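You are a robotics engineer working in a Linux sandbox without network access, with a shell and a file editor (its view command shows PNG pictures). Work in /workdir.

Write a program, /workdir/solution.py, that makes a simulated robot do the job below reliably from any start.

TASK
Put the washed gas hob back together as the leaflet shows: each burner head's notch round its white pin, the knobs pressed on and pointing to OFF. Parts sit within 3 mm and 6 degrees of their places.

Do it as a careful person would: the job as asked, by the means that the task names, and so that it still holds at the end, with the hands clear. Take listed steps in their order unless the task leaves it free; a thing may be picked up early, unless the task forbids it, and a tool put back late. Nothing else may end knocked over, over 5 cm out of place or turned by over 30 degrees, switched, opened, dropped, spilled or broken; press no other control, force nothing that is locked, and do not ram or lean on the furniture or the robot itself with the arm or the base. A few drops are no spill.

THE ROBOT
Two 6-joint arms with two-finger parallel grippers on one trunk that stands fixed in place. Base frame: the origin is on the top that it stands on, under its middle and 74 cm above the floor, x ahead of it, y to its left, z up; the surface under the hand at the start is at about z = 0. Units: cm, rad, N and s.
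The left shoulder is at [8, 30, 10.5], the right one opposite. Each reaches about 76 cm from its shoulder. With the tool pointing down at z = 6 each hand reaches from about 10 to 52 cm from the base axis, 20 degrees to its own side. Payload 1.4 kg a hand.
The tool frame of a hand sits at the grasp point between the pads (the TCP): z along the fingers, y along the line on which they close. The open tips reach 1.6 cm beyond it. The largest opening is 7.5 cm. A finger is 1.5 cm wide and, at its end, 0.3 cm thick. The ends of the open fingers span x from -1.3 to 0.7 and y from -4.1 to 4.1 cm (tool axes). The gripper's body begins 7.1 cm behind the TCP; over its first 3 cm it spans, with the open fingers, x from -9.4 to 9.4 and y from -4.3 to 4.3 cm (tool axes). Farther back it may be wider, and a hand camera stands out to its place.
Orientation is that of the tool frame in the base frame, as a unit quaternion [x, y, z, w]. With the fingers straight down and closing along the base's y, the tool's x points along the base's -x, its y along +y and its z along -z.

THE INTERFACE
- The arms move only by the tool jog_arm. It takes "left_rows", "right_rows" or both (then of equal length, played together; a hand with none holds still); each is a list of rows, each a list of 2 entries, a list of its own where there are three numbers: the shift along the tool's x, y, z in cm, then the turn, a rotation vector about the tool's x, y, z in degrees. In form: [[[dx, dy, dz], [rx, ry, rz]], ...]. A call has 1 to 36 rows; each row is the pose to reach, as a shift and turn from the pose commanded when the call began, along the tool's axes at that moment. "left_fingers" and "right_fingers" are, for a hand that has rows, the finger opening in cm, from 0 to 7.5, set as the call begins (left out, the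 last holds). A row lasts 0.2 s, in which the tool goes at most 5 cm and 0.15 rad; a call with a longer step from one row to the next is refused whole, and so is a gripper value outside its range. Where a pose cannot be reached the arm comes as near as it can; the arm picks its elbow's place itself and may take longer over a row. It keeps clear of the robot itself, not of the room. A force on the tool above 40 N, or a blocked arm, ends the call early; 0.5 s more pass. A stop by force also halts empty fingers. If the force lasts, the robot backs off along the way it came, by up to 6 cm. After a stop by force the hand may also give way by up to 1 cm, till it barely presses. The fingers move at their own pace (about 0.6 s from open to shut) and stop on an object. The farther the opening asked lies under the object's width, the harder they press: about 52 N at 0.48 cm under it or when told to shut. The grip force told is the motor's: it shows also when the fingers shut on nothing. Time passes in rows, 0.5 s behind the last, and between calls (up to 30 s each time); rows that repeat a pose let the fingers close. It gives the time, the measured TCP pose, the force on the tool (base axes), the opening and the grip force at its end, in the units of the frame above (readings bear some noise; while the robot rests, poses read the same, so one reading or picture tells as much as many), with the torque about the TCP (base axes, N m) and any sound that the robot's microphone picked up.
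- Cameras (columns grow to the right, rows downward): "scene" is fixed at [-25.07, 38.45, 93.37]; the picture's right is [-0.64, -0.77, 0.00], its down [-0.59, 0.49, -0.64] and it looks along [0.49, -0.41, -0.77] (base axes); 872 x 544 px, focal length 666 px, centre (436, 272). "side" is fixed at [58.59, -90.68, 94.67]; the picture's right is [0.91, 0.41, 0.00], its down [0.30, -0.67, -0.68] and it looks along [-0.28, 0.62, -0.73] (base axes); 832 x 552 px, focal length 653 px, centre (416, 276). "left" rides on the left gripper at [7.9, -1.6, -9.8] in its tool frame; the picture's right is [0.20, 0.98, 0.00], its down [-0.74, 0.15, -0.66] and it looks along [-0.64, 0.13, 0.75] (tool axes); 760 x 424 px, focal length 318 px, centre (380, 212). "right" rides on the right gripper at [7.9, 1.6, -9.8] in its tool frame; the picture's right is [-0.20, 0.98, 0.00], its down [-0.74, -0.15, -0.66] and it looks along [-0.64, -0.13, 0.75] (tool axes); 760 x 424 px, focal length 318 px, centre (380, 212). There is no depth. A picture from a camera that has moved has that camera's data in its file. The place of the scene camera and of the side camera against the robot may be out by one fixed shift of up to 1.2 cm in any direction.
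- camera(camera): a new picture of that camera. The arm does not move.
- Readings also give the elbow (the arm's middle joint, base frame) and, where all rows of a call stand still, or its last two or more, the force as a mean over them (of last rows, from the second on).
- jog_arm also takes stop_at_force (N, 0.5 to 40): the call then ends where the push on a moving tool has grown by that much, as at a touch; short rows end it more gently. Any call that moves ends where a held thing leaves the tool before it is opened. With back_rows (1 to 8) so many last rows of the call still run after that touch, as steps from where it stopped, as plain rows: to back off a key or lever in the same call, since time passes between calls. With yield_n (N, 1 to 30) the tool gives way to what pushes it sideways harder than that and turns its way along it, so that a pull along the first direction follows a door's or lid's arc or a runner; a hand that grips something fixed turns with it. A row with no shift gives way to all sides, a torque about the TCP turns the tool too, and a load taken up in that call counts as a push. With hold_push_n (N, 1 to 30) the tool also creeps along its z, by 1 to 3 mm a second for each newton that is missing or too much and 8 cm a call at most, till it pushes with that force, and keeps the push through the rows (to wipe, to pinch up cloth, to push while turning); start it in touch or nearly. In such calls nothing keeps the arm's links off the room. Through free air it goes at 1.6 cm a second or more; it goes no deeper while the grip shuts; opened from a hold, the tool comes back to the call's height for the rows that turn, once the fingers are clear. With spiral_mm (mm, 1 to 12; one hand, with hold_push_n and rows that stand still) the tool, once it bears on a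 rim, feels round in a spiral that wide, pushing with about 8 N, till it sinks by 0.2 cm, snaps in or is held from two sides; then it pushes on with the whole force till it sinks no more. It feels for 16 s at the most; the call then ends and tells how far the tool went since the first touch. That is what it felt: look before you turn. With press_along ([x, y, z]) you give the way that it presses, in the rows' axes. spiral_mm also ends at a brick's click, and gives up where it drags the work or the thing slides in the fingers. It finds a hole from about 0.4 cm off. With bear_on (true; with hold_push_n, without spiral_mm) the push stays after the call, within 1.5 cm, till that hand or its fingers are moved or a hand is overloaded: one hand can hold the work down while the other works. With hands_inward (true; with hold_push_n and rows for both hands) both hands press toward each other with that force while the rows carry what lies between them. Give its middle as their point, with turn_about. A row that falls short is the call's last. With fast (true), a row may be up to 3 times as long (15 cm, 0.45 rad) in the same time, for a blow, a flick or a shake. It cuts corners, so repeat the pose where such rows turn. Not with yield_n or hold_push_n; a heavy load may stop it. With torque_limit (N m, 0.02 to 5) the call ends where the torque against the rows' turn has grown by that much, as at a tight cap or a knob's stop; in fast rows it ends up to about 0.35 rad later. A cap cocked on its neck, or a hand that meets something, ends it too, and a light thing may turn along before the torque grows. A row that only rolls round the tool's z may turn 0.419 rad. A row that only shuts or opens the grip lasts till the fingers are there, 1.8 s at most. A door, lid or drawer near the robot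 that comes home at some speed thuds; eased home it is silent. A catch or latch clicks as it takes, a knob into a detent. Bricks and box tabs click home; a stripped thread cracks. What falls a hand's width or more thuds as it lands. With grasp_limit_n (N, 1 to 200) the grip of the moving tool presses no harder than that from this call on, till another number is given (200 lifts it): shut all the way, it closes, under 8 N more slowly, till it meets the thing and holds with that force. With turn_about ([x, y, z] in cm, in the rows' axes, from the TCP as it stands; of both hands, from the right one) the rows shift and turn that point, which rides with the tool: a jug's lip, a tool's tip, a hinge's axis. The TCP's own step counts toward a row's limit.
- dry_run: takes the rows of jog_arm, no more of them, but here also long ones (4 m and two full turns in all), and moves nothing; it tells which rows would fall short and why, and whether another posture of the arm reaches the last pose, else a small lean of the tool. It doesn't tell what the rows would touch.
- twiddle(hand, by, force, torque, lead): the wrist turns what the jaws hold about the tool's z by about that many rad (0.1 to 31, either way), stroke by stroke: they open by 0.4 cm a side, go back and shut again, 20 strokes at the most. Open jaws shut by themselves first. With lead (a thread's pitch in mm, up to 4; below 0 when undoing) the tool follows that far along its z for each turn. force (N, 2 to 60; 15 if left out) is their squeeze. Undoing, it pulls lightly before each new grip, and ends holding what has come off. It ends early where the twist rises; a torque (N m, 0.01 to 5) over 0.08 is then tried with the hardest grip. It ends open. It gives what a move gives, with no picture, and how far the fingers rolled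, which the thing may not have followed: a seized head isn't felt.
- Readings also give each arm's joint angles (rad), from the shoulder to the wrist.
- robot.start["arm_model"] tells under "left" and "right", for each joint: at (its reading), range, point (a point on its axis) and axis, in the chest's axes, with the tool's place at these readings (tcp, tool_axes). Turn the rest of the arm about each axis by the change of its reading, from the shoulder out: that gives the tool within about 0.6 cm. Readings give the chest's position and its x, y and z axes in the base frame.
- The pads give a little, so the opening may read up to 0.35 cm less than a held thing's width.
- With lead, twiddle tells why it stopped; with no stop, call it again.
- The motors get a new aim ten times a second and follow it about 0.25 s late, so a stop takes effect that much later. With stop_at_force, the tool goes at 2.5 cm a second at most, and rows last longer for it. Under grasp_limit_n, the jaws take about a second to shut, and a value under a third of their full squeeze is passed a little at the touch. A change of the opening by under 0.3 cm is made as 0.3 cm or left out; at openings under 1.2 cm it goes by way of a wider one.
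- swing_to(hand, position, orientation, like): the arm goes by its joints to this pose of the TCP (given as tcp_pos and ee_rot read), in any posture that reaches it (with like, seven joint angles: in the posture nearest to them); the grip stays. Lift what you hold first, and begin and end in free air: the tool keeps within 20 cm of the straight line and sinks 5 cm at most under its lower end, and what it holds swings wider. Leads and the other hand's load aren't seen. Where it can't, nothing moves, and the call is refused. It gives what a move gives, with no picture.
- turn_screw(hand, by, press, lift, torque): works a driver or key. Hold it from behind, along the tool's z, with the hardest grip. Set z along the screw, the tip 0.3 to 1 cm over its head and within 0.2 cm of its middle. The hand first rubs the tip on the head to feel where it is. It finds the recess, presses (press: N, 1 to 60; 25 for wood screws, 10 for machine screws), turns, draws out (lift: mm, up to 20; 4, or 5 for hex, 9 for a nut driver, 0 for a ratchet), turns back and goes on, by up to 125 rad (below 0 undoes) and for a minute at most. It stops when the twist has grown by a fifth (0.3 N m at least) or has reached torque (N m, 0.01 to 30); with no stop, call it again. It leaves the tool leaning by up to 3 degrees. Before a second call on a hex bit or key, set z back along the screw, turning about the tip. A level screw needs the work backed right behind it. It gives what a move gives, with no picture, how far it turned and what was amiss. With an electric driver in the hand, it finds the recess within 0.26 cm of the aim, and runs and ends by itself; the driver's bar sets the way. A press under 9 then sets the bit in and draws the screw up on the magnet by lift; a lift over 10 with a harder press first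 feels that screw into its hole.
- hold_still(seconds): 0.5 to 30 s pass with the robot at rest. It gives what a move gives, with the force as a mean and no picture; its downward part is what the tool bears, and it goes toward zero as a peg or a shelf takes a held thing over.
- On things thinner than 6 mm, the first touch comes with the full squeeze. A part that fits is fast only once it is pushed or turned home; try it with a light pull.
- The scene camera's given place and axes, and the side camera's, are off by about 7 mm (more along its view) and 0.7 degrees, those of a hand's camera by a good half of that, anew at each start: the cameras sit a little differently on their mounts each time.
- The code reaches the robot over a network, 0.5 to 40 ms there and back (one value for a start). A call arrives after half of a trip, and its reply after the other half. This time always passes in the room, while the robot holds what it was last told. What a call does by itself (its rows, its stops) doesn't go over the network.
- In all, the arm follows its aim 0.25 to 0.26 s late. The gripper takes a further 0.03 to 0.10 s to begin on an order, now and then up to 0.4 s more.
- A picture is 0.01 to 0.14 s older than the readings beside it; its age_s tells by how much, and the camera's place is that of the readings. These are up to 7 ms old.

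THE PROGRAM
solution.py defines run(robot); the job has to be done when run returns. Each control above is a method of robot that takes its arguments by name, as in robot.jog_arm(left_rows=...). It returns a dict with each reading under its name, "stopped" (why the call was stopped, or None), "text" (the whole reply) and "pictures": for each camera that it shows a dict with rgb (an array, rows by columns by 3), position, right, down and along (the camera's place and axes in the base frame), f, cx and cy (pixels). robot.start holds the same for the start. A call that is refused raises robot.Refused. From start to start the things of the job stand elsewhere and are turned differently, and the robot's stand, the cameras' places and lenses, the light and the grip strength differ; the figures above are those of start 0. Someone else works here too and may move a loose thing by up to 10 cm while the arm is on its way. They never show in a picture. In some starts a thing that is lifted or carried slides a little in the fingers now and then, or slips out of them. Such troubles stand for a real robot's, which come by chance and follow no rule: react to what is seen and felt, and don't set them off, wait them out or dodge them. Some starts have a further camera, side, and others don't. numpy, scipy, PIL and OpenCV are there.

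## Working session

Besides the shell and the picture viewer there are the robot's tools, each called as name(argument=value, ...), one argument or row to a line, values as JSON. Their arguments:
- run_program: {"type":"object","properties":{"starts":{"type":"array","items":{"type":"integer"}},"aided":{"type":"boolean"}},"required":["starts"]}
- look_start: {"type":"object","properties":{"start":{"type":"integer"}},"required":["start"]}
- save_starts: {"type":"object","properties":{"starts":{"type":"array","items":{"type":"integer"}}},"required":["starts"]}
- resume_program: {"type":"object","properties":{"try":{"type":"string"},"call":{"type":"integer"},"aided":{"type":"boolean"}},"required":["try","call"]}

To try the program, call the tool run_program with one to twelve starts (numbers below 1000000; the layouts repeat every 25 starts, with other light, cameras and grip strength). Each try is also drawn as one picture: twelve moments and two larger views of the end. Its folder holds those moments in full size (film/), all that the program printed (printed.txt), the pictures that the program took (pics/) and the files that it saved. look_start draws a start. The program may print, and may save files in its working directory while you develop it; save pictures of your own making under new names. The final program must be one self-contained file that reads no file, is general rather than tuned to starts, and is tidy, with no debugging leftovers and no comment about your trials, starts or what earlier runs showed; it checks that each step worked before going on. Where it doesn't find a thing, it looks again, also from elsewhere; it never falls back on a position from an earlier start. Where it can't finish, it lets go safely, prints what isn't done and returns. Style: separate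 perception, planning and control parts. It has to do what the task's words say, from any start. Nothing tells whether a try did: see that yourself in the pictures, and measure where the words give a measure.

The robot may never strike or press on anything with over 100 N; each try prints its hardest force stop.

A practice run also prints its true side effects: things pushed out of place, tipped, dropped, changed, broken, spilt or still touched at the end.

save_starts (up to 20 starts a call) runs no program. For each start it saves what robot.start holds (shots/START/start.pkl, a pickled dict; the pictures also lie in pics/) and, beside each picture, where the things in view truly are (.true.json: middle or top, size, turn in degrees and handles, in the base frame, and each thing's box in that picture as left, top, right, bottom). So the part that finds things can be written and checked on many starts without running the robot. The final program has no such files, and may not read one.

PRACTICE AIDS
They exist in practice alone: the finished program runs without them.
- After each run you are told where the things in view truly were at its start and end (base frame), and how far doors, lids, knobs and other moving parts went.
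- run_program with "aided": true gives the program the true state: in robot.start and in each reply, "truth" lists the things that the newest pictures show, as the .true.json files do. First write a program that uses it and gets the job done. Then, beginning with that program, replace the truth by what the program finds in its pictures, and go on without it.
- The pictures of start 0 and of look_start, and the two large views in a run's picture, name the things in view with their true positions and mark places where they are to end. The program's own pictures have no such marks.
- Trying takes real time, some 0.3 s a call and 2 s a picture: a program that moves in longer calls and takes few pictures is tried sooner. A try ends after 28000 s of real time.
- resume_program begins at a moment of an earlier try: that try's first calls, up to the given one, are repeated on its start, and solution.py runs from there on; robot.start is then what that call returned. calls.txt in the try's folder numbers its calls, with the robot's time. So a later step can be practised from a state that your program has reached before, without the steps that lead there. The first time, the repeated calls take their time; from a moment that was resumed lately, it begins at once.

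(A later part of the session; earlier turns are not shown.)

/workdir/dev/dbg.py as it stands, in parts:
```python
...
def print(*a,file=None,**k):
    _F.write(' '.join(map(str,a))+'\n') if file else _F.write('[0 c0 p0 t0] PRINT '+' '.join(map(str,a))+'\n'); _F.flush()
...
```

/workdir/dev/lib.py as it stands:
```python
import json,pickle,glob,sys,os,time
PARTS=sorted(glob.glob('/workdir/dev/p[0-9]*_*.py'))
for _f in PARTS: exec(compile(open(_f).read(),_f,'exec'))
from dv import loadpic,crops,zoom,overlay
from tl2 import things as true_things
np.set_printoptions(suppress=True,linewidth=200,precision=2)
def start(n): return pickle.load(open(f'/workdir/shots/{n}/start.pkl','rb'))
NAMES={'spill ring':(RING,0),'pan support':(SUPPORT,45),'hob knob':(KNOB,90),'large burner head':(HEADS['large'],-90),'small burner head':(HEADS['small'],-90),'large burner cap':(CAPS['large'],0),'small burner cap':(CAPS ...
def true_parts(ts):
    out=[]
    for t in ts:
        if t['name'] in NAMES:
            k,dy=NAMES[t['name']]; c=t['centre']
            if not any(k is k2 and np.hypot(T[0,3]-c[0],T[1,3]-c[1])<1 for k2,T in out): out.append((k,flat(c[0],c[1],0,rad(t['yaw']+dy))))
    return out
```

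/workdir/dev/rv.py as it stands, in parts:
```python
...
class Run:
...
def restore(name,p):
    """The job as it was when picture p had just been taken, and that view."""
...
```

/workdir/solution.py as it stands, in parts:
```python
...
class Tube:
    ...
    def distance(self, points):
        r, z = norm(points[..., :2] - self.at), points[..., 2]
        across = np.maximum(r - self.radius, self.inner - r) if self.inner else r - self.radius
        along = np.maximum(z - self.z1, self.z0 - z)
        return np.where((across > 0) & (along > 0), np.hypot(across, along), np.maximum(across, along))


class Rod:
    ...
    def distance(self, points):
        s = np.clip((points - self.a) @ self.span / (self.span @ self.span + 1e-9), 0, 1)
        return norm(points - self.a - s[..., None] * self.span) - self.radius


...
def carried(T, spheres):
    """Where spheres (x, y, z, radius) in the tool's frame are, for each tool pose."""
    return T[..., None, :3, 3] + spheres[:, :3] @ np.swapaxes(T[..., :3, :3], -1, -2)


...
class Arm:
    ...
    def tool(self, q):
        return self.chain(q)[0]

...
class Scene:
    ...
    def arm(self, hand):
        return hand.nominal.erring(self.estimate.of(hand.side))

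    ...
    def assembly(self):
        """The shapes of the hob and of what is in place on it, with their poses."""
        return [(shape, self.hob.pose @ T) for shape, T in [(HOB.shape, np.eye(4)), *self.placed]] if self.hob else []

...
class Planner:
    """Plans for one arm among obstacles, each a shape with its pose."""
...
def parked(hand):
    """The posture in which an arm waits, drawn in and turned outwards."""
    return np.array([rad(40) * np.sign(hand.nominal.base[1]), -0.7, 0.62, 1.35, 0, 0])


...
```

```bash
cd /workdir/dev; cat p8_control.py; sed -n 1,140p p7_plan.py
```

```text
# ======================================================================================
# Control: one arm with soft joints
# ======================================================================================


class Mishap(Exception):
    """Something went otherwise than planned; the step can be tried again."""


class Shortfall(Mishap):
    """The arm came only near to where it was sent."""


class Hand:
    """Drives one arm by its joints.

    The joints are springs: to bear a load or to press, they are sent beyond the posture that they are to keep.
    Friction makes them stop some millimetres short. In fine moves the command therefore swings by DITHER, which
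    keeps the joints loose and hardly moves the fingers. What they then still miss by is learned as their bias.
    """

    DITHER = np.array([13, -30, 24, -17, -12, 18]) / 1000
    STEP, TURN, FADE = 4.5, 0.145, 14

    def __init__(self, robot, side):
        self.robot, self.side, self.nominal = robot, side, Arm(robot.start, side)
        self.heard = ""
        self.note(robot.start)
        self.told_mount = inv(self.nominal.tool(self.q)) @ View(robot.start["pictures"][side]).told
        self.mount, self.bias = self.told_mount, np.zeros(6)
        self.posture, self.aim = None, None
        self.load, self.held, self.hold = None, None, None

    def note(self, reply):
        """Takes the readings. The tool's place is given more finely than the joints, so it refines them."""
        self.q = self.nominal.joints(reply[self.side + "_joint angles"])
        self.refine(pose(reply[self.side + "_tcp_pos"], self.nominal.tool(self.q)[:3, :3]))
        self.opening = reply[self.side + "_gripper_width"]
        self.heard += str(reply.get("heard", ""))
        return reply

    def refine(self, tool):
        q = self.nominal.solve(tool)[0]
        if np.abs(q - self.q).max() < 0.03:
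            self.q = q

    def picture(self):
        picture = self.robot.camera(camera=self.side)["pictures"][self.side]
        self.refine(View(picture).told @ inv(self.told_mount))
        return picture

    def aims(self, postures, push=0.0):
        """The commands that keep the joints at these postures while the load is borne, or pushed down on its seat."""
        aims = postures + self.bias
        if self.load:
            aims = aims + self.nominal.effort(postures, self.held[:3, 3], self.load.weight - push)
        return np.clip(aims, self.nominal.low + 0.004, self.nominal.high - 0.004)

    def commanded(self):
        """The posture that the arm was last sent to. After a stop, it is sent to the one that it has."""
        if self.aim is None:
            self.posture, self.aim = self.q, self.aims(self.q)
            T = self.nominal.tool(self.aim)
            with contextlib.suppress(self.robot.Refused):
                self.note(self.robot.swing_to(hand=self.side, position=T[:3, 3].tolist(),
                                              orientation=Rotation.from_matrix(T[:3, :3]).as_quat().tolist(),
                                              like=self.nominal.reading(self.aim).tolist()))
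        return self.posture

    def _strides(self, postures):
        """How many rows each step between the postures takes at full speed."""
        T = self.nominal.tool(postures)
        turned = Rotation.from_matrix(np.swapaxes(T[:-1, :3, :3], 1, 2) @ T[1:, :3, :3]).magnitude()
        return np.maximum(norm(np.diff(T[:, :3, 3], axis=0)) / self.STEP, turned / self.TURN) + 1e-9

    def _rows(self, aims):
        """The aims as rows. Their turns go on past a half turn rather than jump."""
        rows, turned = [], np.zeros(3)
        for T in inv(self.nominal.tool(self.aim)) @ self.nominal.tool(aims):
            short = turn_vector(T)
            turned = min(short, short - 2 * np.pi * unit(short), key=lambda way: norm(way - turned))
            rows.append([T[:3, 3].tolist(), np.degrees(turned).tolist()])
        return {self.side + "_rows": rows}

    def play(self, postures, fingers=None, push=0.0):
        """Plays one row for each posture, or more where a step is too long for one."""
        self.commanded()
        aims = np.r_[[self.aim], self.aims(postures, push)]
        strides = self._strides(aims)
        aims = np.concatenate([np.linspace(a, b, int(n) + 2)[1:] for a, b, n in zip(aims, aims[1:], strides)])
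        orders = {} if fingers is None else {self.side + "_fingers": float(fingers)}
        for chunk in np.array_split(aims, -(-len(aims) // (36 if strides.sum() < 20 else 21))):
            try:
                reply = self.note(self.robot.jog_arm(**self._rows(chunk), **orders))
            except self.robot.Refused as refusal:
                reply = {"stopped": refusal}
            if reply["stopped"]:
                self.aim = None
                raise Mishap(f"the {self.side} arm was stopped ({reply['stopped']})")
            if "out of reach" in reply["text"]:
                self.aim = None
                raise Shortfall(f"the {self.side} arm falls short")
            self.aim, orders = chunk[-1], {}
        self.posture = postures[-1]

    def follow(self, postures, speed=0.92, fingers=None):
        """Moves through the postures in straight joint moves, easing in and out."""
        legs = zip([self.commanded(), *postures], postures)
        fine = np.concatenate([np.linspace(a, b, int(np.abs(b - a).max() / 0.02) + 2) for a, b in legs])
        way = np.r_[0, np.cumsum(self._strides(fine))] / speed
        count = int(np.ceil(way[-1])) + (2 if way[-1] > 0.7 else 0)
        steps = np.minimum(1, np.minimum(np.arange(count) + 1, count - np.arange(count)) / 3 + 0.17)
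        marks = np.cumsum(steps) / steps.sum() * way[-1]
        self.play(np.stack([np.interp(marks, way, column) for column in fine.T], 1), fingers)

    def allows(self, postures):
        """Asks the robot whether it would let the arm take these postures, one after the other."""
        try:
            return "fall short" not in self.robot.dry_run(**self._rows(self.aims(postures)))["text"]
        except self.robot.Refused:
            return True

    def can_follow(self, postures):
        legs = zip([self.commanded(), *postures], postures)
        return self.allows(np.concatenate([np.linspace(a, b, 1 + 24 // len(postures))[1:] for a, b in legs]))

    def line(self, arm, goals, step):
        """Postures that take the tool from goal to goal in straight lines."""
        tools = []
        for T, goal in zip([arm.tool(self.commanded()), *goals], goals):
            way = twist(inv(T) @ goal)
            count = int(max(norm(way[:3]) / step, norm(way[3:]) / 0.04)) + 1
            tools += [T @ from_twist(way * (k + 1) / count) for k in range(count)]
        postures, stretch = arm.solve(np.array(tools))
        if stretch.min() < 0.05 or arm.room(postures).min() < -0.01:
            raise Mishap(f"the {self.side} arm can't reach there")
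        return postures

    def shake(self, postures, push=0.0):
        """Plays the postures with as much dither as there is room for. It fades out at the last of them."""
        self.commanded()
        index = np.minimum(np.arange(len(postures) + self.FADE), len(postures) - 1)
        swing = np.r_[0.6, np.ones(len(postures) - 1), np.linspace(1, 0, self.FADE)] * (-1) ** np.arange(len(index))
        samples = postures[np.linspace(0, len(postures) - 1, 6).astype(int), None]
        for dither in np.outer((1, 0.6, 0.3), self.DITHER):
            if self.allows((samples + [dither, -dither]).reshape(-1, 6)):
                break
        self.play(postures[index] + swing[:, None] * dither, push=np.broadcast_to(push, len(postures))[index])

    def glide(self, arm, *goals):
        """Moves the tool slowly and exactly through goals in free air."""
        postures = self.line(arm, goals, 0.35)
        self.shake(postures)
        self.bias = np.clip(self.bias + 0.6 * (postures[-1] - self.q), -0.025, 0.025)

    def bear_down(self, arm, goals, touch):
        """Takes the load through goals. Under the height `touch` it pushes lightly; at the end its weight rests."""
        postures = self.line(arm, goals, 0.14)
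        heights = (arm.tool(postures) @ self.held)[:, 2, 3]
        push = 1.3 * np.clip((touch + 0.3 - heights) / 0.4, 0, 1)
        rest = np.linspace(1.3, self.load.weight + 1, 3 + int(self.load.weight))
        self.shake(np.r_[postures, [postures[-1]] * len(rest)], np.r_[push, rest])

    def press(self, force):
        """Pushes the load straight down with this force, or pulls it up, and eases off. Returns what was heard."""
        push, self.heard = force * np.r_[np.linspace(0.1, 1, 10), [1] * 4, np.linspace(0.9, 0, 8)], ""
        try:
            self.play(np.array([self.commanded()] * len(push)), push=push)
        except Shortfall:
            if "snap" not in self.heard:
                raise
        return self.heard

    def is_holding(self):
        return self.opening > 0.4 * self.hold.width

    def grip(self, opening):
        self.play(np.array([self.commanded()] * 2), opening)
# ======================================================================================
# Planning: clearances, paths, grasps and places to look from
# ======================================================================================

TALLEST = 6.3
PALM_SPHERES = [*((x, y, -9.4, 3.0) for x in (-7, -2) for y in (-3.5, 0, 3.5)),
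                (8.5, 1.2, -10.8, 3.1), (8.5, -1.2, -10.8, 3.1), (4, 0, -13, 2.4)]


def hand_spheres(opening):
    """Spheres (x, y, z, radius) in the tool's frame that outline the hand and what the fingers' backs sweep."""
    levels, points, r = np.array(FINGER_LEVELS[::-1]), [], 0.13
    for k, z in enumerate((FINGER_TIP - r, 0.2, -1.4, -3.3, -5.3, -0.6, -2.35, -4.3)):
        back, front, outer = (np.interp(z, levels[:, 0], levels[:, column]) for column in (1, 2, 4))
        outer += opening / 2 - r
        points += [(x, outer, z) for x in np.linspace(back + r, front - r, 3 if k < 5 else 1)]
        points += [(back + r, y, z) for y in np.arange(outer - 1, max(opening / 2 - 1, 0), -1) if z < -1]
    return np.array([(x, sign * y, z, r) for x, y, z in points for sign in (1, -1)] + PALM_SPHERES)


def load_spheres(kind, held):
    """Spheres in the tool's frame that outline a held part."""
    a = np.linspace(0, 2 * np.pi, 16, endpoint=False)
    low = {"head": HEAD_BOTTOM, "cap": CAP_BOTTOM}.get(kind.family, 0)
    rings = ((kind.radius, low), (kind.radius, kind.height), (kind.radius / 2, 0))
    points = np.concatenate([np.c_[r * np.cos(a), r * np.sin(a), 0 * a + z] for r, z in rings])
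    return np.c_[apply(held, points), np.zeros(len(points))]


class Planner:
    """Plans for one arm among obstacles, each a shape with its pose."""

    MARGIN, WEIGHTS = 2.0, (1, 1, 1, 0.4, 0.3, 0.2)

    def __init__(self, arm, obstacles, opening=7.5, load=None):
        self.arm, self.obstacles, self.opening = arm, obstacles, opening
        self.load = np.zeros((0, 4)) if load is None else load_spheres(*load)
        self.spheres = np.r_[hand_spheres(opening), self.load]
        self.bounds = arm.low + (0.05, 0.05, 0.44, 0.05, 0.05, 0.05), arm.high - 0.05  # the elbow stays bent on the way

    def distance(self, points):
        """From each point to the nearest obstacle or the table."""
        return np.min([points[..., 2]] + [shape.distance(T, points) for shape, T in self.obstacles], axis=0)

    def clearances(self, q):
        """How far the arm and its load stay from the obstacles, from the table and from the robot itself."""
        links, radii = link_spheres(self.arm.links(q))
        points = np.concatenate([carried(self.arm.tool(q), self.spheres), links], -2)
        radii = np.r_[self.spheres[:, 3], radii]
        return ((self.distance(points) - radii).min(-1), (points[..., 2] - radii).min(-1),
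                self.arm.leeway(q, self.opening, self.load))

    def rate(self, T, least=0.12):
        """What it costs to hold the tool at these poses: more the tighter it gets, and inf if it can't be done."""
        q, stretch = self.arm.solve(T)
        room = self.arm.room(q)
        able = (stretch > 0.7) & (room > 0.06)
        cost = np.full(able.shape, np.inf)
        if able.any():
            clear, height, own = self.clearances(q[able])
            clear = np.where(clear < height - 1e-6, clear, np.maximum(clear, 3))
            soft = 2 * np.exp(-clear / 0.6) + 3 * np.exp(-np.maximum(clear, 0) / 0.2)
            soft += 6 * np.exp(-own / 0.8) + 2 * np.exp(-room[able] / 0.1)
            soft += 3 * np.exp(-stretch[able] / 2.5) + 0.05 * np.square(q[able][:, 4:]).sum(1)
            cost[able] = np.where((clear > least) & (height > 0.05) & (own > 0), soft, np.inf)
        return cost

    def _vias(self, start, goal):
        """Raised postures to pass through, each with what it costs."""
        vias = []
        for like, out, up in itertools.product((start, goal, (start + goal) / 2), range(12, 37, 6), range(21, 38, 4)):
            shoulder, elbow, stretch = self.arm.bend(out, up)
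            pitch = like[1:4].sum() - shoulder - elbow
            kept = min(pitch, self.arm.high[3] - 0.1)
            if stretch > 2:
                vias.append([like[0], shoulder, elbow, kept, *like[4:], 0.02 * up + 2 * (pitch - kept)])
        vias = np.array(vias)
        vias = vias[(vias[:, :6] == np.clip(vias[:, :6], *self.bounds)).all(1)]
        return vias[:, :6], vias[:, 6]

    def path(self, start, goal):
        """Postures to pass through in straight joint moves, or None. It keeps low, yet above whatever may lie about."""
        ends = np.array([start, goal])
        tips, (clear, height, own) = self.arm.tool(ends)[:, :3, 3], self.clearances(ends)

        def lack(q):
            offsets = self.arm.tool(q)[..., None, :3, 3] - tips
            away, aside = norm(offsets), np.maximum(norm(offsets[..., :2]) - 3, 0)
            needs = (np.minimum(self.MARGIN, (clear - 0.2 + 0.15 * away).min(-1)),
                     np.minimum(TALLEST + 1, (height - 0.5 + 0.35 * aside).min(-1)),
                     np.minimum(1.2, (own - 0.3 + 0.1 * away).min(-1)))
            return np.subtract(needs, self.clearances(q)).max(0)

        def free(a, b):
            return lack(np.linspace(a, b, int(np.abs(b - a).max() / 0.035) + 2)).max() <= 0

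        return self._route(start, goal, lack, free) or self._detour(start, goal, lack, free)

    def _route(self, start, goal, lack, free):
        """The shortest free way that is straight or leads through raised postures."""
        vias, tolls = self._vias(start, goal)
        usable = lack(vias) <= 0
        nodes = np.r_[[start, goal], vias[usable]]
        costs = norm((nodes[:, None] - nodes) * self.WEIGHTS) + np.r_[0.1, 0.1, tolls[usable]]
        is_free = functools.cache(lambda i, j: free(nodes[i], nodes[j]))
        for _ in range(200):
            route, before = [1], dijkstra(costs, indices=0, return_predecessors=True)[1]
            if before[1] < 0:
                break
            while route[0]:
                route.insert(0, before[route[0]])
            blocked = [leg for leg in zip(route, route[1:]) if not is_free(*leg)]
            if not blocked:
                return list(nodes[route[1:]])
            costs[tuple(zip(*blocked))] = np.inf
        return None

    def _detour(self, start, goal, lack, free):
        """Bends the straight way at four points, by trial and error, till it is free."""
        draws, best = np.random.default_rng(0), np.linspace(start, goal, 6)[None]
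        spread = np.outer((0, 1, 1, 1, 1, 0), (0.1, 0.25, 0.25, 0.25, 0.2, 0.3))
        for _ in range(30):
            ways = draws.normal(best.mean(0), spread, (40, 6, 6))
            ways[:, 1:-1] = np.clip(ways[:, 1:-1], *self.bounds)
            ways = np.r_[best[:2], ways]
            lengths = norm(np.diff(ways, axis=1) * self.WEIGHTS)
            lacks = np.maximum(lack(np.linspace(ways[:, :-1], ways[:, 1:], 7)[1:]) + 0.15, 0)
            best = ways[np.argsort((lacks.mean(0) + lacks.max(0) + 0.3 * np.square(lengths)).sum(1))[:7]]
            if all(free(*leg) for leg in zip(best[0], best[0, 1:])):
                return list(best[0, 1:])
            spread = 0.6 * spread + 0.4 * best.std(0)
        return None

    def lookouts(self):
        """Postures from which the hand's camera overlooks the table."""
        grid = itertools.product(range(-135, 136, 15), (17, 23, 30, 37, 45), (12, 17, 24), (-15, 0, 15, 30),
                                 range(-90, 91, 45))
        azimuth, out, z, lean, aside = np.array(list(grid), float).T
        at = self.arm.base + np.c_[out * np.cos(rad(azimuth)), out * np.sin(rad(azimuth)), z]
        q, stretch = self.arm.solve(poses(at, tool_axes(rad(azimuth + aside), rad(lean))))
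```

run_program(
  starts=[216,234,201,204,213,220,222,224],
)

```text
start 216: the program ran to its end; ended at 888 s after 475 calls; force stops 0; side effects: none; picture: runs/038_start216/film.png
truly, at the start (base frame, cm): spill ring middle [17.3, 9.5, 0.9], turned -90.0 degrees; large burner head middle [17.6, 37.9, 1.3], turned 168.0 degrees; large burner cap middle [27.7, -28.4, 0.8], turned -38.0 degrees; pan support middle [-8.5, 21.0, 3.1], turned 148.0 degrees; spill ring middle [51.4, -28.9, 0.9], turned 28.0 degrees; small burner head middle [61.5, -47.0, 1.3], turned 101.0 degrees; small burner cap middle [2.1, -9.6, 0.8], turned 115.0 degrees; pan support middle [78.3, -30.7, 3.1], turned -15.0 degrees; hob knob middle [14.2, -15.5, 1.5], turned -95.0 degrees; hob knob middle [35.0, -35.3, 1.5], turned -122.0 degrees; hob leaflet middle [54.1, 8.4, 13.3], turned -47.0 degrees; bearing ring middle [70.4, -58.3, 0.5], turned -45.0 degrees
truly, at the end (base frame, cm): spill ring middle [30.7, 0.3, 5.9], turned -49.0 degrees; large burner head middle [30.7, 0.3, 7.5], turned -45.0 degrees; large burner cap middle [30.6, 0.3, 8.9], turned -23.0 degrees; pan support middle [30.8, 0.3, 8.1], turned 135.0 degrees; spill ring middle [44.1, -13.1, 5.9], turned 55.0 degrees; small burner head middle [44.2, -13.1, 7.5], turned -45.0 degrees; small burner cap middle [44.3, -13.0, 8.9], turned -10.0 degrees; pan support middle [44.1, -13.0, 8.1], turned -44.0 degrees; hob knob middle [33.0, -19.3, 6.7], turned -45.0 degrees; hob knob middle [24.5, -10.8, 6.7], turned -45.0 degrees; new spray plate middle [-14.8, 42.4, 0.8], turned -45.0 degrees; limescaled spray plate middle [-22.6, 34.6, 0.8], turned -45.0 degrees; spray head leaflet middle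 [-13.5, 65.0, 13.3], turned -45.0 degrees

start 234: the program ran to its end; ended at 757 s after 423 calls; force stops 0; side effects: none; picture: runs/038_start234/film.png
truly, at the start (base frame, cm): spill ring middle [16.6, 9.8, 0.9], turned 163.0 degrees; large burner head middle [6.5, -14.7, 1.3], turned -36.0 degrees; large burner cap middle [24.1, -30.4, 0.8], turned -48.0 degrees; pan support middle [-13.1, 13.6, 3.1], turned -164.0 degrees; spill ring middle [53.4, -27.3, 0.9], turned 60.0 degrees; small burner head middle [54.2, -53.6, 1.3], turned -34.0 degrees; small burner cap middle [22.8, 26.7, 0.8], turned 121.0 degrees; pan support middle [69.7, -35.6, 3.1], turned 42.0 degrees; hob knob middle [10.8, -7.6, 1.5], turned -44.0 degrees; hob knob middle [33.2, -31.7, 1.5], turned 138.0 degrees; hob leaflet middle [54.1, 5.0, 13.3], turned -47.0 degrees; bearing ring middle [70.4, -58.3, 0.5], turned -45.0 degrees
truly, at the end (base frame, cm): spill ring middle [44.1, -13.1, 5.9], turned 122.0 degrees; large burner head middle [30.7, 0.3, 7.5], turned -44.0 degrees; large burner cap middle [30.7, 0.2, 8.9], turned 47.0 degrees; pan support middle [30.7, 0.2, 8.1], turned -135.0 degrees; spill ring middle [30.6, 0.3, 5.9], turned 122.0 degrees; small burner head middle [44.2, -13.1, 7.5], turned -45.0 degrees; small burner cap middle [44.2, -13.0, 8.9], turned 56.0 degrees; pan support middle [44.2, -13.2, 8.1], turned 46.0 degrees; hob knob middle [33.0, -19.3, 6.7], turned -45.0 degrees; hob knob middle [24.5, -10.8, 6.7], turned -45.0 degrees; new spray plate middle [-14.8, 42.4, 0.8], turned -45.0 degrees; spray head leaflet middle [-13.5, 65.0, 13.3], turned -45.0 degrees; limescaled spray plate middle [-22.6, 34.6, 0.8], turned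 -45.0 degrees

start 201: the program ran to its end; ended at 769 s after 429 calls; force stops 0; side effects: none; picture: runs/038_start201/film.png
truly, at the start (base frame, cm): spill ring middle [41.2, 8.0, 0.9], turned -107.0 degrees; large burner head middle [8.7, -15.9, 1.3], turned 83.0 degrees; large burner cap middle [10.7, -55.3, 0.8], turned 161.0 degrees; pan support middle [41.8, 28.3, 3.1], turned -71.0 degrees; spill ring middle [56.6, -51.1, 0.9], turned 100.0 degrees; small burner head middle [17.8, -39.1, 1.3], turned 136.0 degrees; small burner cap middle [26.8, 18.0, 0.8], turned -150.0 degrees; pan support middle [38.0, -68.3, 3.1], turned 13.0 degrees; hob knob middle [17.6, -17.3, 1.5], turned 34.0 degrees; hob knob middle [22.5, -28.2, 1.5], turned 120.0 degrees; new spray plate middle [39.5, 50.5, 0.8], turned -90.0 degrees; limescaled spray plate middle [28.5, 50.5, 0.8], turned -90.0 degrees; bearing ring middle [28.5, -81.0, 0.5], turned -90.0 degrees; bearing ring middle [28.5, -88.5, 0.5], turned -90.0 degrees; thumb nut middle [36.5, -85.0, 0.9], turned -90.0 degrees; spray head leaflet middle [56.4, 65.5, 13.3], turned -90.0 degrees
truly, at the end (base frame, cm): spill ring middle [42.0, -11.6, 5.9], turned -101.0 degrees; large burner head middle [41.9, -11.5, 7.5], turned -92.0 degrees; large burner cap middle [41.9, -11.5, 8.9], turned -69.0 degrees; pan support middle [42.0, -11.5, 8.1], turned -90.0 degrees; spill ring middle [41.9, -30.5, 5.9], turned 138.0 degrees; small burner head middle [42.0, -30.5, 7.5], turned -87.0 degrees; small burner cap middle [42.1, -30.5, 8.9], turned 150.0 degrees; pan support middle [42.0, -30.5, 8.1], turned 1.0 degrees; hob knob middle [29.7, -27.0, 6.7], turned -90.0 degrees; hob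 knob middle [29.7, -15.0, 6.7], turned -90.0 degrees; clamping knob middle [18.5, 51.5, 0.9], turned -90.0 degrees; limescaled spray plate middle [28.5, 50.5, 0.8], turned -90.0 degrees; new spray plate middle [39.5, 50.5, 0.8], turned -90.0 degrees; spray guard middle [18.5, 79.0, 1.3], turned -90.0 degrees

start 204: the program ran to its end; ended at 751 s after 441 calls; force stops 0; side effects: none; picture: runs/038_start204/film.png
truly, at the start (base frame, cm): spill ring middle [35.5, 67.3, 0.9], turned 8.0 degrees; large burner head middle [17.6, 64.6, 1.3], turned -39.0 degrees; large burner cap middle [21.0, 6.0, 0.8], turned 146.0 degrees; pan support middle [31.3, 85.7, 3.1], turned 86.0 degrees; spill ring middle [38.6, 7.3, 0.9], turned 116.0 degrees; small burner head middle [15.5, -4.7, 1.3], turned -154.0 degrees; small burner cap middle [0.6, 70.8, 0.8], turned 80.0 degrees; pan support middle [46.3, -12.1, 3.1], turned -138.0 degrees; hob knob middle [15.4, 74.3, 1.5], turned -22.0 degrees; hob knob middle [15.1, 25.2, 1.5], turned -36.0 degrees; end plug middle [39.1, -32.8, 1.0], turned -115.0 degrees; end plug middle [39.1, -25.7, 1.0], turned -65.0 degrees; thumb nut middle [31.5, -30.0, 0.9], turned -90.0 degrees; hob leaflet middle [58.1, 39.0, 13.3], turned -91.0 degrees; bearing ring middle [23.5, -26.0, 0.5], turned -90.0 degrees; bearing ring middle [23.5, -33.5, 0.5], turned -90.0 degrees
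truly, at the end (base frame, cm): spill ring middle [37.0, 24.6, 5.9], turned -11.0 degrees; large burner head middle [37.1, 43.5, 7.5], turned -89.0 degrees; large burner cap middle [37.1, 43.6, 8.9], turned -125.0 degrees; pan support middle [37.0, 43.4, 8.1], turned 89.0 degrees; spill ring middle [37.0, 43.4, 5.9], turned -177.0 degrees; small burner head middle [37.1, 24.5, 7.5], turned -90.0 degrees; small burner cap middle [37.1, 24.4, 8.9], turned -40.0 degrees; pan support middle [37.1, 24.5, 8.1], turned -180.0 degrees; hob knob middle [24.7, 40.0, 6.7], turned -90.0 degrees; hob knob middle [24.7, 28.0, 6.7], turned -90.0 degrees; bearing ring middle [23.5, -33.5, 0.5], turned -90.0 degrees; thumb nut middle [31.5, -30.0, 0.9], turned -90.0 degrees; wash arm middle [22.0, -60.0, 1.2], turned -90.0 degrees; end plug middle [39.1, -32.8, 1.0], turned -115.0 degrees; end plug middle [39.1, -25.7, 1.0], turned -65.0 degrees; hob leaflet middle [58.1, 39.0, 13.3], turned -91.0 degrees

start 213: the program ran to its end; ended at 781 s after 456 calls; force stops 0; side effects: none; picture: runs/038_start213/film.png
truly, at the start (base frame, cm): spill ring middle [38.5, 7.8, 0.9], turned -8.0 degrees; large burner head middle [23.0, -21.9, 1.3], turned 61.0 degrees; large burner cap middle [19.4, -40.9, 0.8], turned 96.0 degrees; pan support middle [54.6, 11.0, 3.1], turned 171.0 degrees; spill ring middle [33.6, -46.4, 0.9], turned 103.0 degrees; small burner head middle [4.0, -44.5, 1.3], turned 163.0 degrees; small burner cap middle [32.8, 22.5, 0.8], turned 125.0 degrees; pan support middle [15.5, -64.4, 3.1], turned -12.0 degrees; hob knob middle [15.7, 3.4, 1.5], turned 118.0 degrees; hob knob middle [45.0, -60.5, 1.5], turned 138.0 degrees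; new spray plate middle [39.5, 50.5, 0.8], turned -90.0 degrees; limescaled spray plate middle [28.5, 50.5, 0.8], turned -90.0 degrees; bearing ring middle [28.5, -81.0, 0.5], turned -90.0 degrees; clamping knob middle [18.5, 51.5, 0.9], turned -90.0 degrees; thumb nut middle [36.5, -85.0, 0.9], turned -90.0 degrees; bearing ring middle [28.5, -88.5, 0.5], turned -90.0 degrees
truly, at the end (base frame, cm): spill ring middle [42.0, -30.4, 5.9], turned -77.0 degrees; large burner head middle [41.9, -11.5, 7.5], turned -89.0 degrees; large burner cap middle [41.8, -11.5, 8.9], turned -154.0 degrees; pan support middle [42.0, -11.5, 8.1], turned -179.0 degrees; spill ring middle [41.9, -11.5, 5.9], turned 134.0 degrees; small burner head middle [42.1, -30.5, 7.5], turned -91.0 degrees; small burner cap middle [42.1, -30.5, 8.9], turned 55.0 degrees; pan support middle [42.1, -30.5, 8.1], turned 1.0 degrees; hob knob middle [29.7, -15.0, 6.7], turned -90.0 degrees; hob knob middle [29.7, -27.0, 6.7], turned -90.0 degrees; clamping knob middle [18.5, 51.5, 0.9], turned -90.0 degrees; limescaled spray plate middle [28.5, 50.5, 0.8], turned -90.0 degrees; new spray plate middle [39.5, 50.5, 0.8], turned -90.0 degrees; spray guard middle [18.5, 79.0, 1.3], turned -90.0 degrees

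start 220: the program ran to its end; ended at 768 s after 414 calls; force stops 0; side effects: none; picture: runs/038_start220/film.png
truly, at the start (base frame, cm): spill ring middle [33.4, 8.4, 0.9], turned 42.0 degrees; large burner head middle [14.8, -19.6, 1.3], turned -162.0 degrees; large burner cap middle [28.3, -44.0, 0.8], turned 36.0 degrees; pan support middle [42.4, 27.9, 3.1], turned -36.0 degrees; spill ring middle [43.5, -48.5, 0.9], turned -75.0 degrees; small burner head middle [10.6, -44.1, 1.3], turned 138.0 degrees; small burner cap middle [16.4, 21.1, 0.8], turned -115.0 degrees; pan support middle [46.0, -66.6, 3.1], turned -97.0 degrees; hob knob middle [19.3, -10.2, 1.5], turned 78.0 degrees; hob knob middle [18.4, -36.9, 1.5], turned 107.0 degrees; new spray plate middle [39.5, 50.5, 0.8], turned -90.0 degrees; limescaled spray plate middle [28.5, 50.5, 0.8], turned -90.0 degrees; bearing ring middle [28.5, -81.0, 0.5], turned -90.0 degrees; clamping knob middle [18.5, 51.5, 0.9], turned -90.0 degrees; bearing ring middle [28.5, -88.5, 0.5], turned -90.0 degrees; thumb nut middle [36.5, -85.0, 0.9], turned -90.0 degrees
truly, at the end (base frame, cm): spill ring middle [41.9, -11.4, 5.9], turned 24.0 degrees; large burner head middle [41.9, -11.5, 7.5], turned -91.0 degrees; large burner cap middle [41.9, -11.5, 8.9], turned 135.0 degrees; pan support middle [41.9, -11.5, 8.1], turned -89.0 degrees; spill ring middle [41.9, -30.5, 5.9], turned -43.0 degrees; small burner head middle [42.1, -30.5, 7.5], turned -91.0 degrees; small burner cap middle [42.1, -30.6, 8.9], turned 146.0 degrees; pan support middle [42.1, -30.5, 8.1], turned -90.0 degrees; hob knob middle [29.7, -15.0, 6.7], turned -90.0 degrees; hob knob middle [29.7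, -27.0, 6.7], turned -89.0 degrees; clamping knob middle [18.5, 51.5, 0.9], turned -90.0 degrees; limescaled spray plate middle [28.5, 50.5, 0.8], turned -90.0 degrees; new spray plate middle [39.5, 50.5, 0.8], turned -90.0 degrees
Trying again: the spill ring isn't where it was.

start 222: the program ran to its end; ended at 693 s after 405 calls; force stops 0; side effects: none; picture: runs/038_start222/film.png
truly, at the start (base frame, cm): spill ring middle [36.3, 59.6, 0.9], turned 172.0 degrees; large burner head middle [18.5, 61.6, 1.3], turned 2.0 degrees; large burner cap middle [40.1, 9.3, 0.8], turned 5.0 degrees; pan support middle [41.7, 81.2, 3.1], turned -20.0 degrees; spill ring middle [22.1, -11.8, 0.9], turned -88.0 degrees; small burner head middle [12.1, 9.1, 1.3], turned 66.0 degrees; small burner cap middle [23.6, 79.5, 0.8], turned -41.0 degrees; pan support middle [43.3, -5.1, 3.1], turned -97.0 degrees; hob knob middle [25.2, 60.0, 1.5], turned -74.0 degrees; hob knob middle [15.8, 41.0, 1.5], turned -149.0 degrees; end plug middle [39.1, -32.8, 1.0], turned -115.0 degrees; end plug middle [39.1, -25.7, 1.0], turned -65.0 degrees; thumb nut middle [31.5, -30.0, 0.9], turned -90.0 degrees; hob leaflet middle [58.6, 38.1, 13.3], turned -89.0 degrees; bearing ring middle [23.5, -26.0, 0.5], turned -90.0 degrees; bearing ring middle [23.5, -33.5, 0.5], turned -90.0 degrees
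truly, at the end (base frame, cm): spill ring middle [37.0, 43.5, 5.9], turned 143.0 degrees; large burner head middle [36.9, 43.5, 7.5], turned -89.0 degrees; large burner cap middle [36.9, 43.5, 8.9], turned 67.0 degrees; pan support middle [37.1, 43.5, 8.1], turned 0.0 degrees; spill ring middle [37.1, 24.5, 5.9], turned -3.0 degrees; small burner head middle [37.1, 24.5, 7.5], turned -90.0 degrees; small burner cap middle [37.2, 24.5, 8.9], turned -111.0 degrees; pan support middle [37.1, 24.5, 8.1], turned -90.0 degrees; hob knob middle [24.7, 28.0, 6.7], turned -90.0 degrees; hob knob middle [24.7, 40.0, 6.7], turned -90.0 degrees; bearing ring middle [23.5, -33.5, 0.5], turned -90.0 degrees; bearing ring middle [23.5, -26.0, 0.5], turned -90.0 degrees; thumb nut middle [31.5, -30.0, 0.9], turned -90.0 degrees; wash arm middle [22.0, -60.0, 1.2], turned -90.0 degrees; end plug middle [39.1, -32.8, 1.0], turned -115.0 degrees; end plug middle [39.1, -25.7, 1.0], turned -65.0 degrees
Trying again: the pan support has moved.
Trying again: the small burner's pan support doesn't sit right.

start 224: the program ran to its end; ended at 753 s after 414 calls; force stops 0; side effects: none; picture: runs/038_start224/film.png
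truly, at the start (base frame, cm): spill ring middle [41.5, 3.9, 0.9], turned 140.0 degrees; large burner head middle [11.9, 12.3, 1.3], turned -113.0 degrees; large burner cap middle [19.7, -61.0, 0.8], turned 136.0 degrees; pan support middle [49.9, 28.6, 3.1], turned -95.0 degrees; spill ring middle [38.2, -47.0, 0.9], turned -114.0 degrees; small burner head middle [12.0, -50.0, 1.3], turned -87.0 degrees; small burner cap middle [22.9, -10.6, 0.8], turned -172.0 degrees; pan support middle [39.7, -68.9, 3.1], turned -87.0 degrees; hob knob middle [17.7, -21.6, 1.5], turned -88.0 degrees; hob knob middle [18.5, -44.3, 1.5], turned -172.0 degrees; new spray plate middle [39.5, 50.5, 0.8], turned -90.0 degrees; limescaled spray plate middle [28.5, 50.5, 0.8], turned -90.0 degrees; bearing ring middle [28.5, -81.0, 0.5], turned -90.0 degrees; clamping knob middle [18.5, 51.5, 0.9], turned -90.0 degrees; bearing ring middle [28.5, -88.5, 0.5], turned -90.0 degrees; thumb nut middle [36.5, -85.0, 0.9], turned -90.0 degrees
truly, at the end (base frame, cm): spill ring middle [41.9, -30.4, 5.9], turned 76.0 degrees; large burner head middle [41.9, -11.5, 7.5], turned -90.0 degrees; large burner cap middle [41.9, -11.5, 8.9], turned -120.0 degrees; pan support middle [42.0, -11.6, 8.1], turned -180.0 degrees; spill ring middle [41.9, -11.5, 5.9], turned -89.0 degrees; small burner head middle [42.0, -30.4, 7.5], turned -90.0 degrees; small burner cap middle [42.0, -30.5, 8.9], turned -172.0 degrees; pan support middle [41.9, -30.4, 8.1], turned -90.0 degrees; hob knob middle [29.7, -27.0, 6.7], turned -90.0 degrees; hob knob middle [29.7, -15.0, 6.7], turned -90.0 degrees; clamping knob middle [18.5, 51.5, 0.9], turned -90.0 degrees; limescaled spray plate middle [28.5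, 50.5, 0.8], turned -90.0 degrees; new spray plate middle [39.5, 50.5, 0.8], turned -90.0 degrees
Trying again: the large burner head isn't where it was.
```

```bash
cd /workdir; md5sum solution.py; cp solution.py dev/bak/solution_v14.py; for r in runs/038*; do echo "$r: $(cat $r/printed.txt | tr '\n' '|' | cut -c1-200)"; done
```

```text
de39392acd3aa13f363a07660347039a  solution.py
runs/038_start201: 
runs/038_start204: 
runs/038_start213: 
runs/038_start216: 
runs/038_start220: Trying again: the spill ring isn't where it was.|
runs/038_start222: Trying again: the pan support has moved.|Trying again: the small burner's pan support doesn't sit right.|
runs/038_start224: Trying again: the large burner head isn't where it was.|
runs/038_start234: 
```

View /workdir/runs/038_start234/film.png

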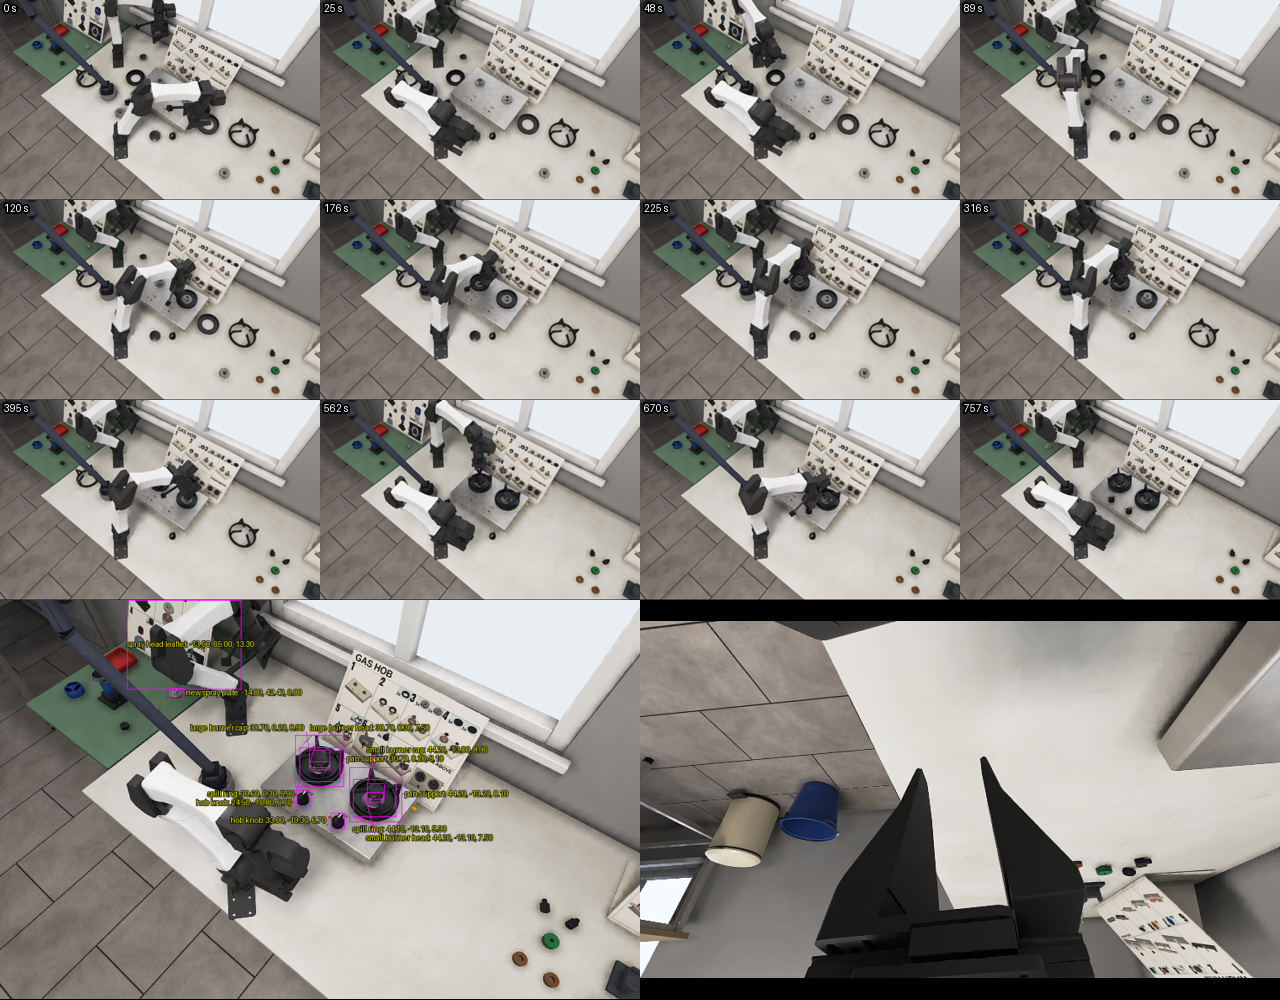

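View /workdir/runs/038_start222/film.png

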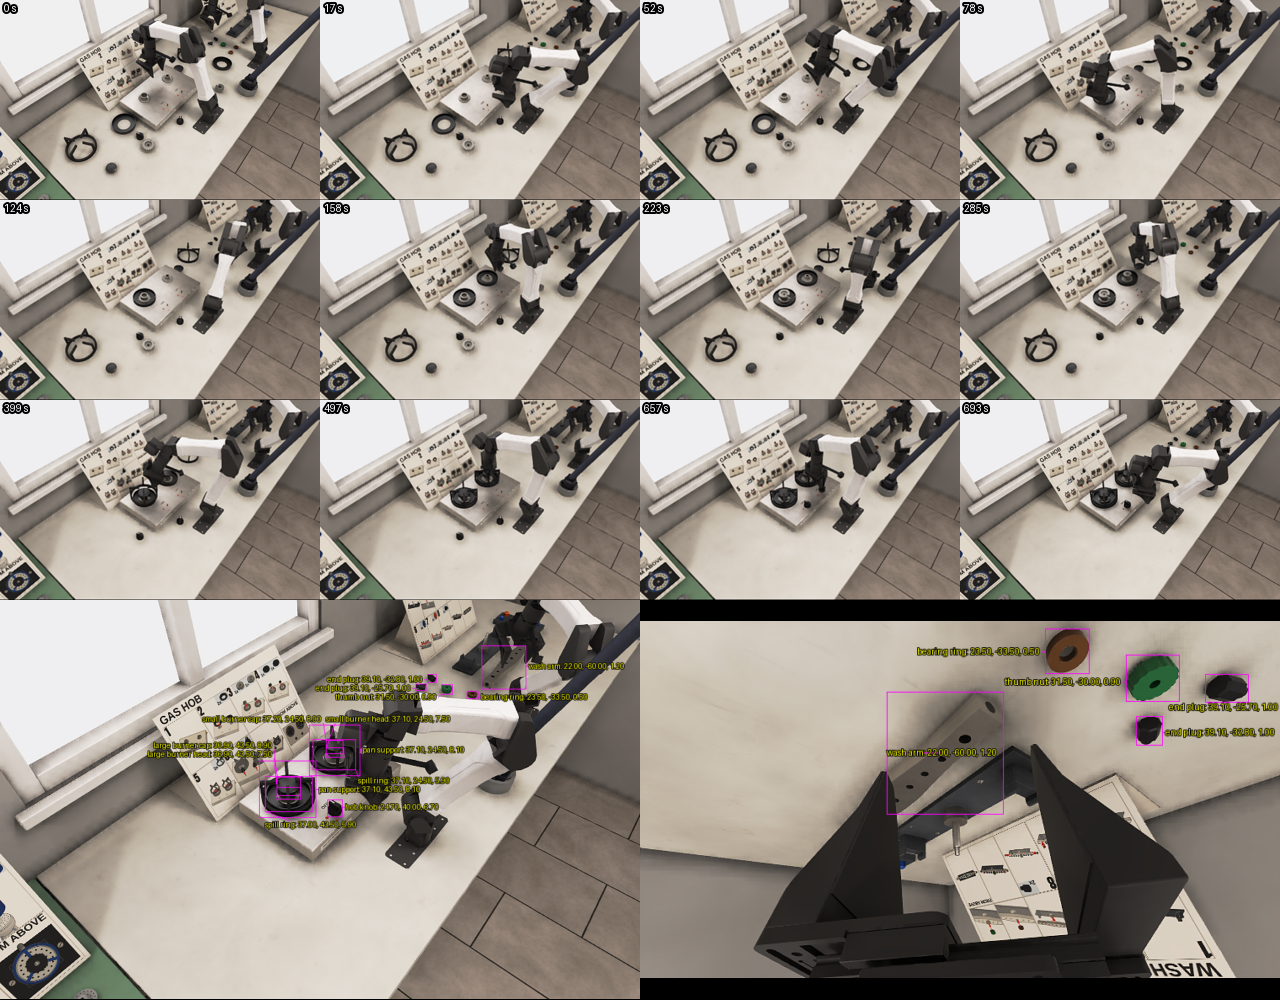

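```bash
cd /workdir/dev; grep -n -A8 "^def parked" p*_*.py; cat > s88.py <<'E'
from rv import *
for name in ('037_start175','037_start184','036_start179','036_start186'):
    r=Run(name); j,v=restore(name,len(r.snaps)); sc=j.scene; h=j.busy; q=parked(h); arm=sc.arm(h)
    P=Planner(arm,sc.assembly(),7.5)
    tip=arm.tool(q)[:3,3]
    pts=carried(arm.tool(q[None]),P.spheres)[0]
    print(name,h.side,tip.round(1),'gap to hob+parts',min(s.distance(T,pts).min() for s,T in sc.assembly()).round(1))
E
./py s88.py; md5sum ../solution.py
```

```text
p7_plan.py:267:def parked(hand):
p7_plan.py-268-    """The posture in which an arm waits, drawn in and turned outwards."""
p7_plan.py-269-    return np.array([rad(40) * np.sign(hand.nominal.base[1]), -0.7, 0.62, 1.35, 0, 0])
p7_plan.py-270-
p7_plan.py-271-
p7_plan.py-272-def obstacles(scene, hand, without=None):
p7_plan.py-273-    """What a hand has to keep clear of while the other arm waits."""
p7_plan.py-274-    waiting = next(scene.arm(other).body(parked(other), pad=1.5) for other in scene.hands.values() if other is not hand)
p7_plan.py-275-    return scene.things(without) + scene.surroundings() + [(waiting, np.eye(4)), (MAST, np.eye(4))]
037_start175 left [16.3 38.  14.9] gap to hob+parts 32.5
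037_start184 right [ 15.8 -37.6  14. ] gap to hob+parts 15.4
036_start179 left [14.1 37.  13.5] gap to hob+parts 5.2
036_start186 left [14.7 38.5 14.2] gap to hob+parts 8.4
de39392acd3aa13f363a07660347039a  ../solution.py
```

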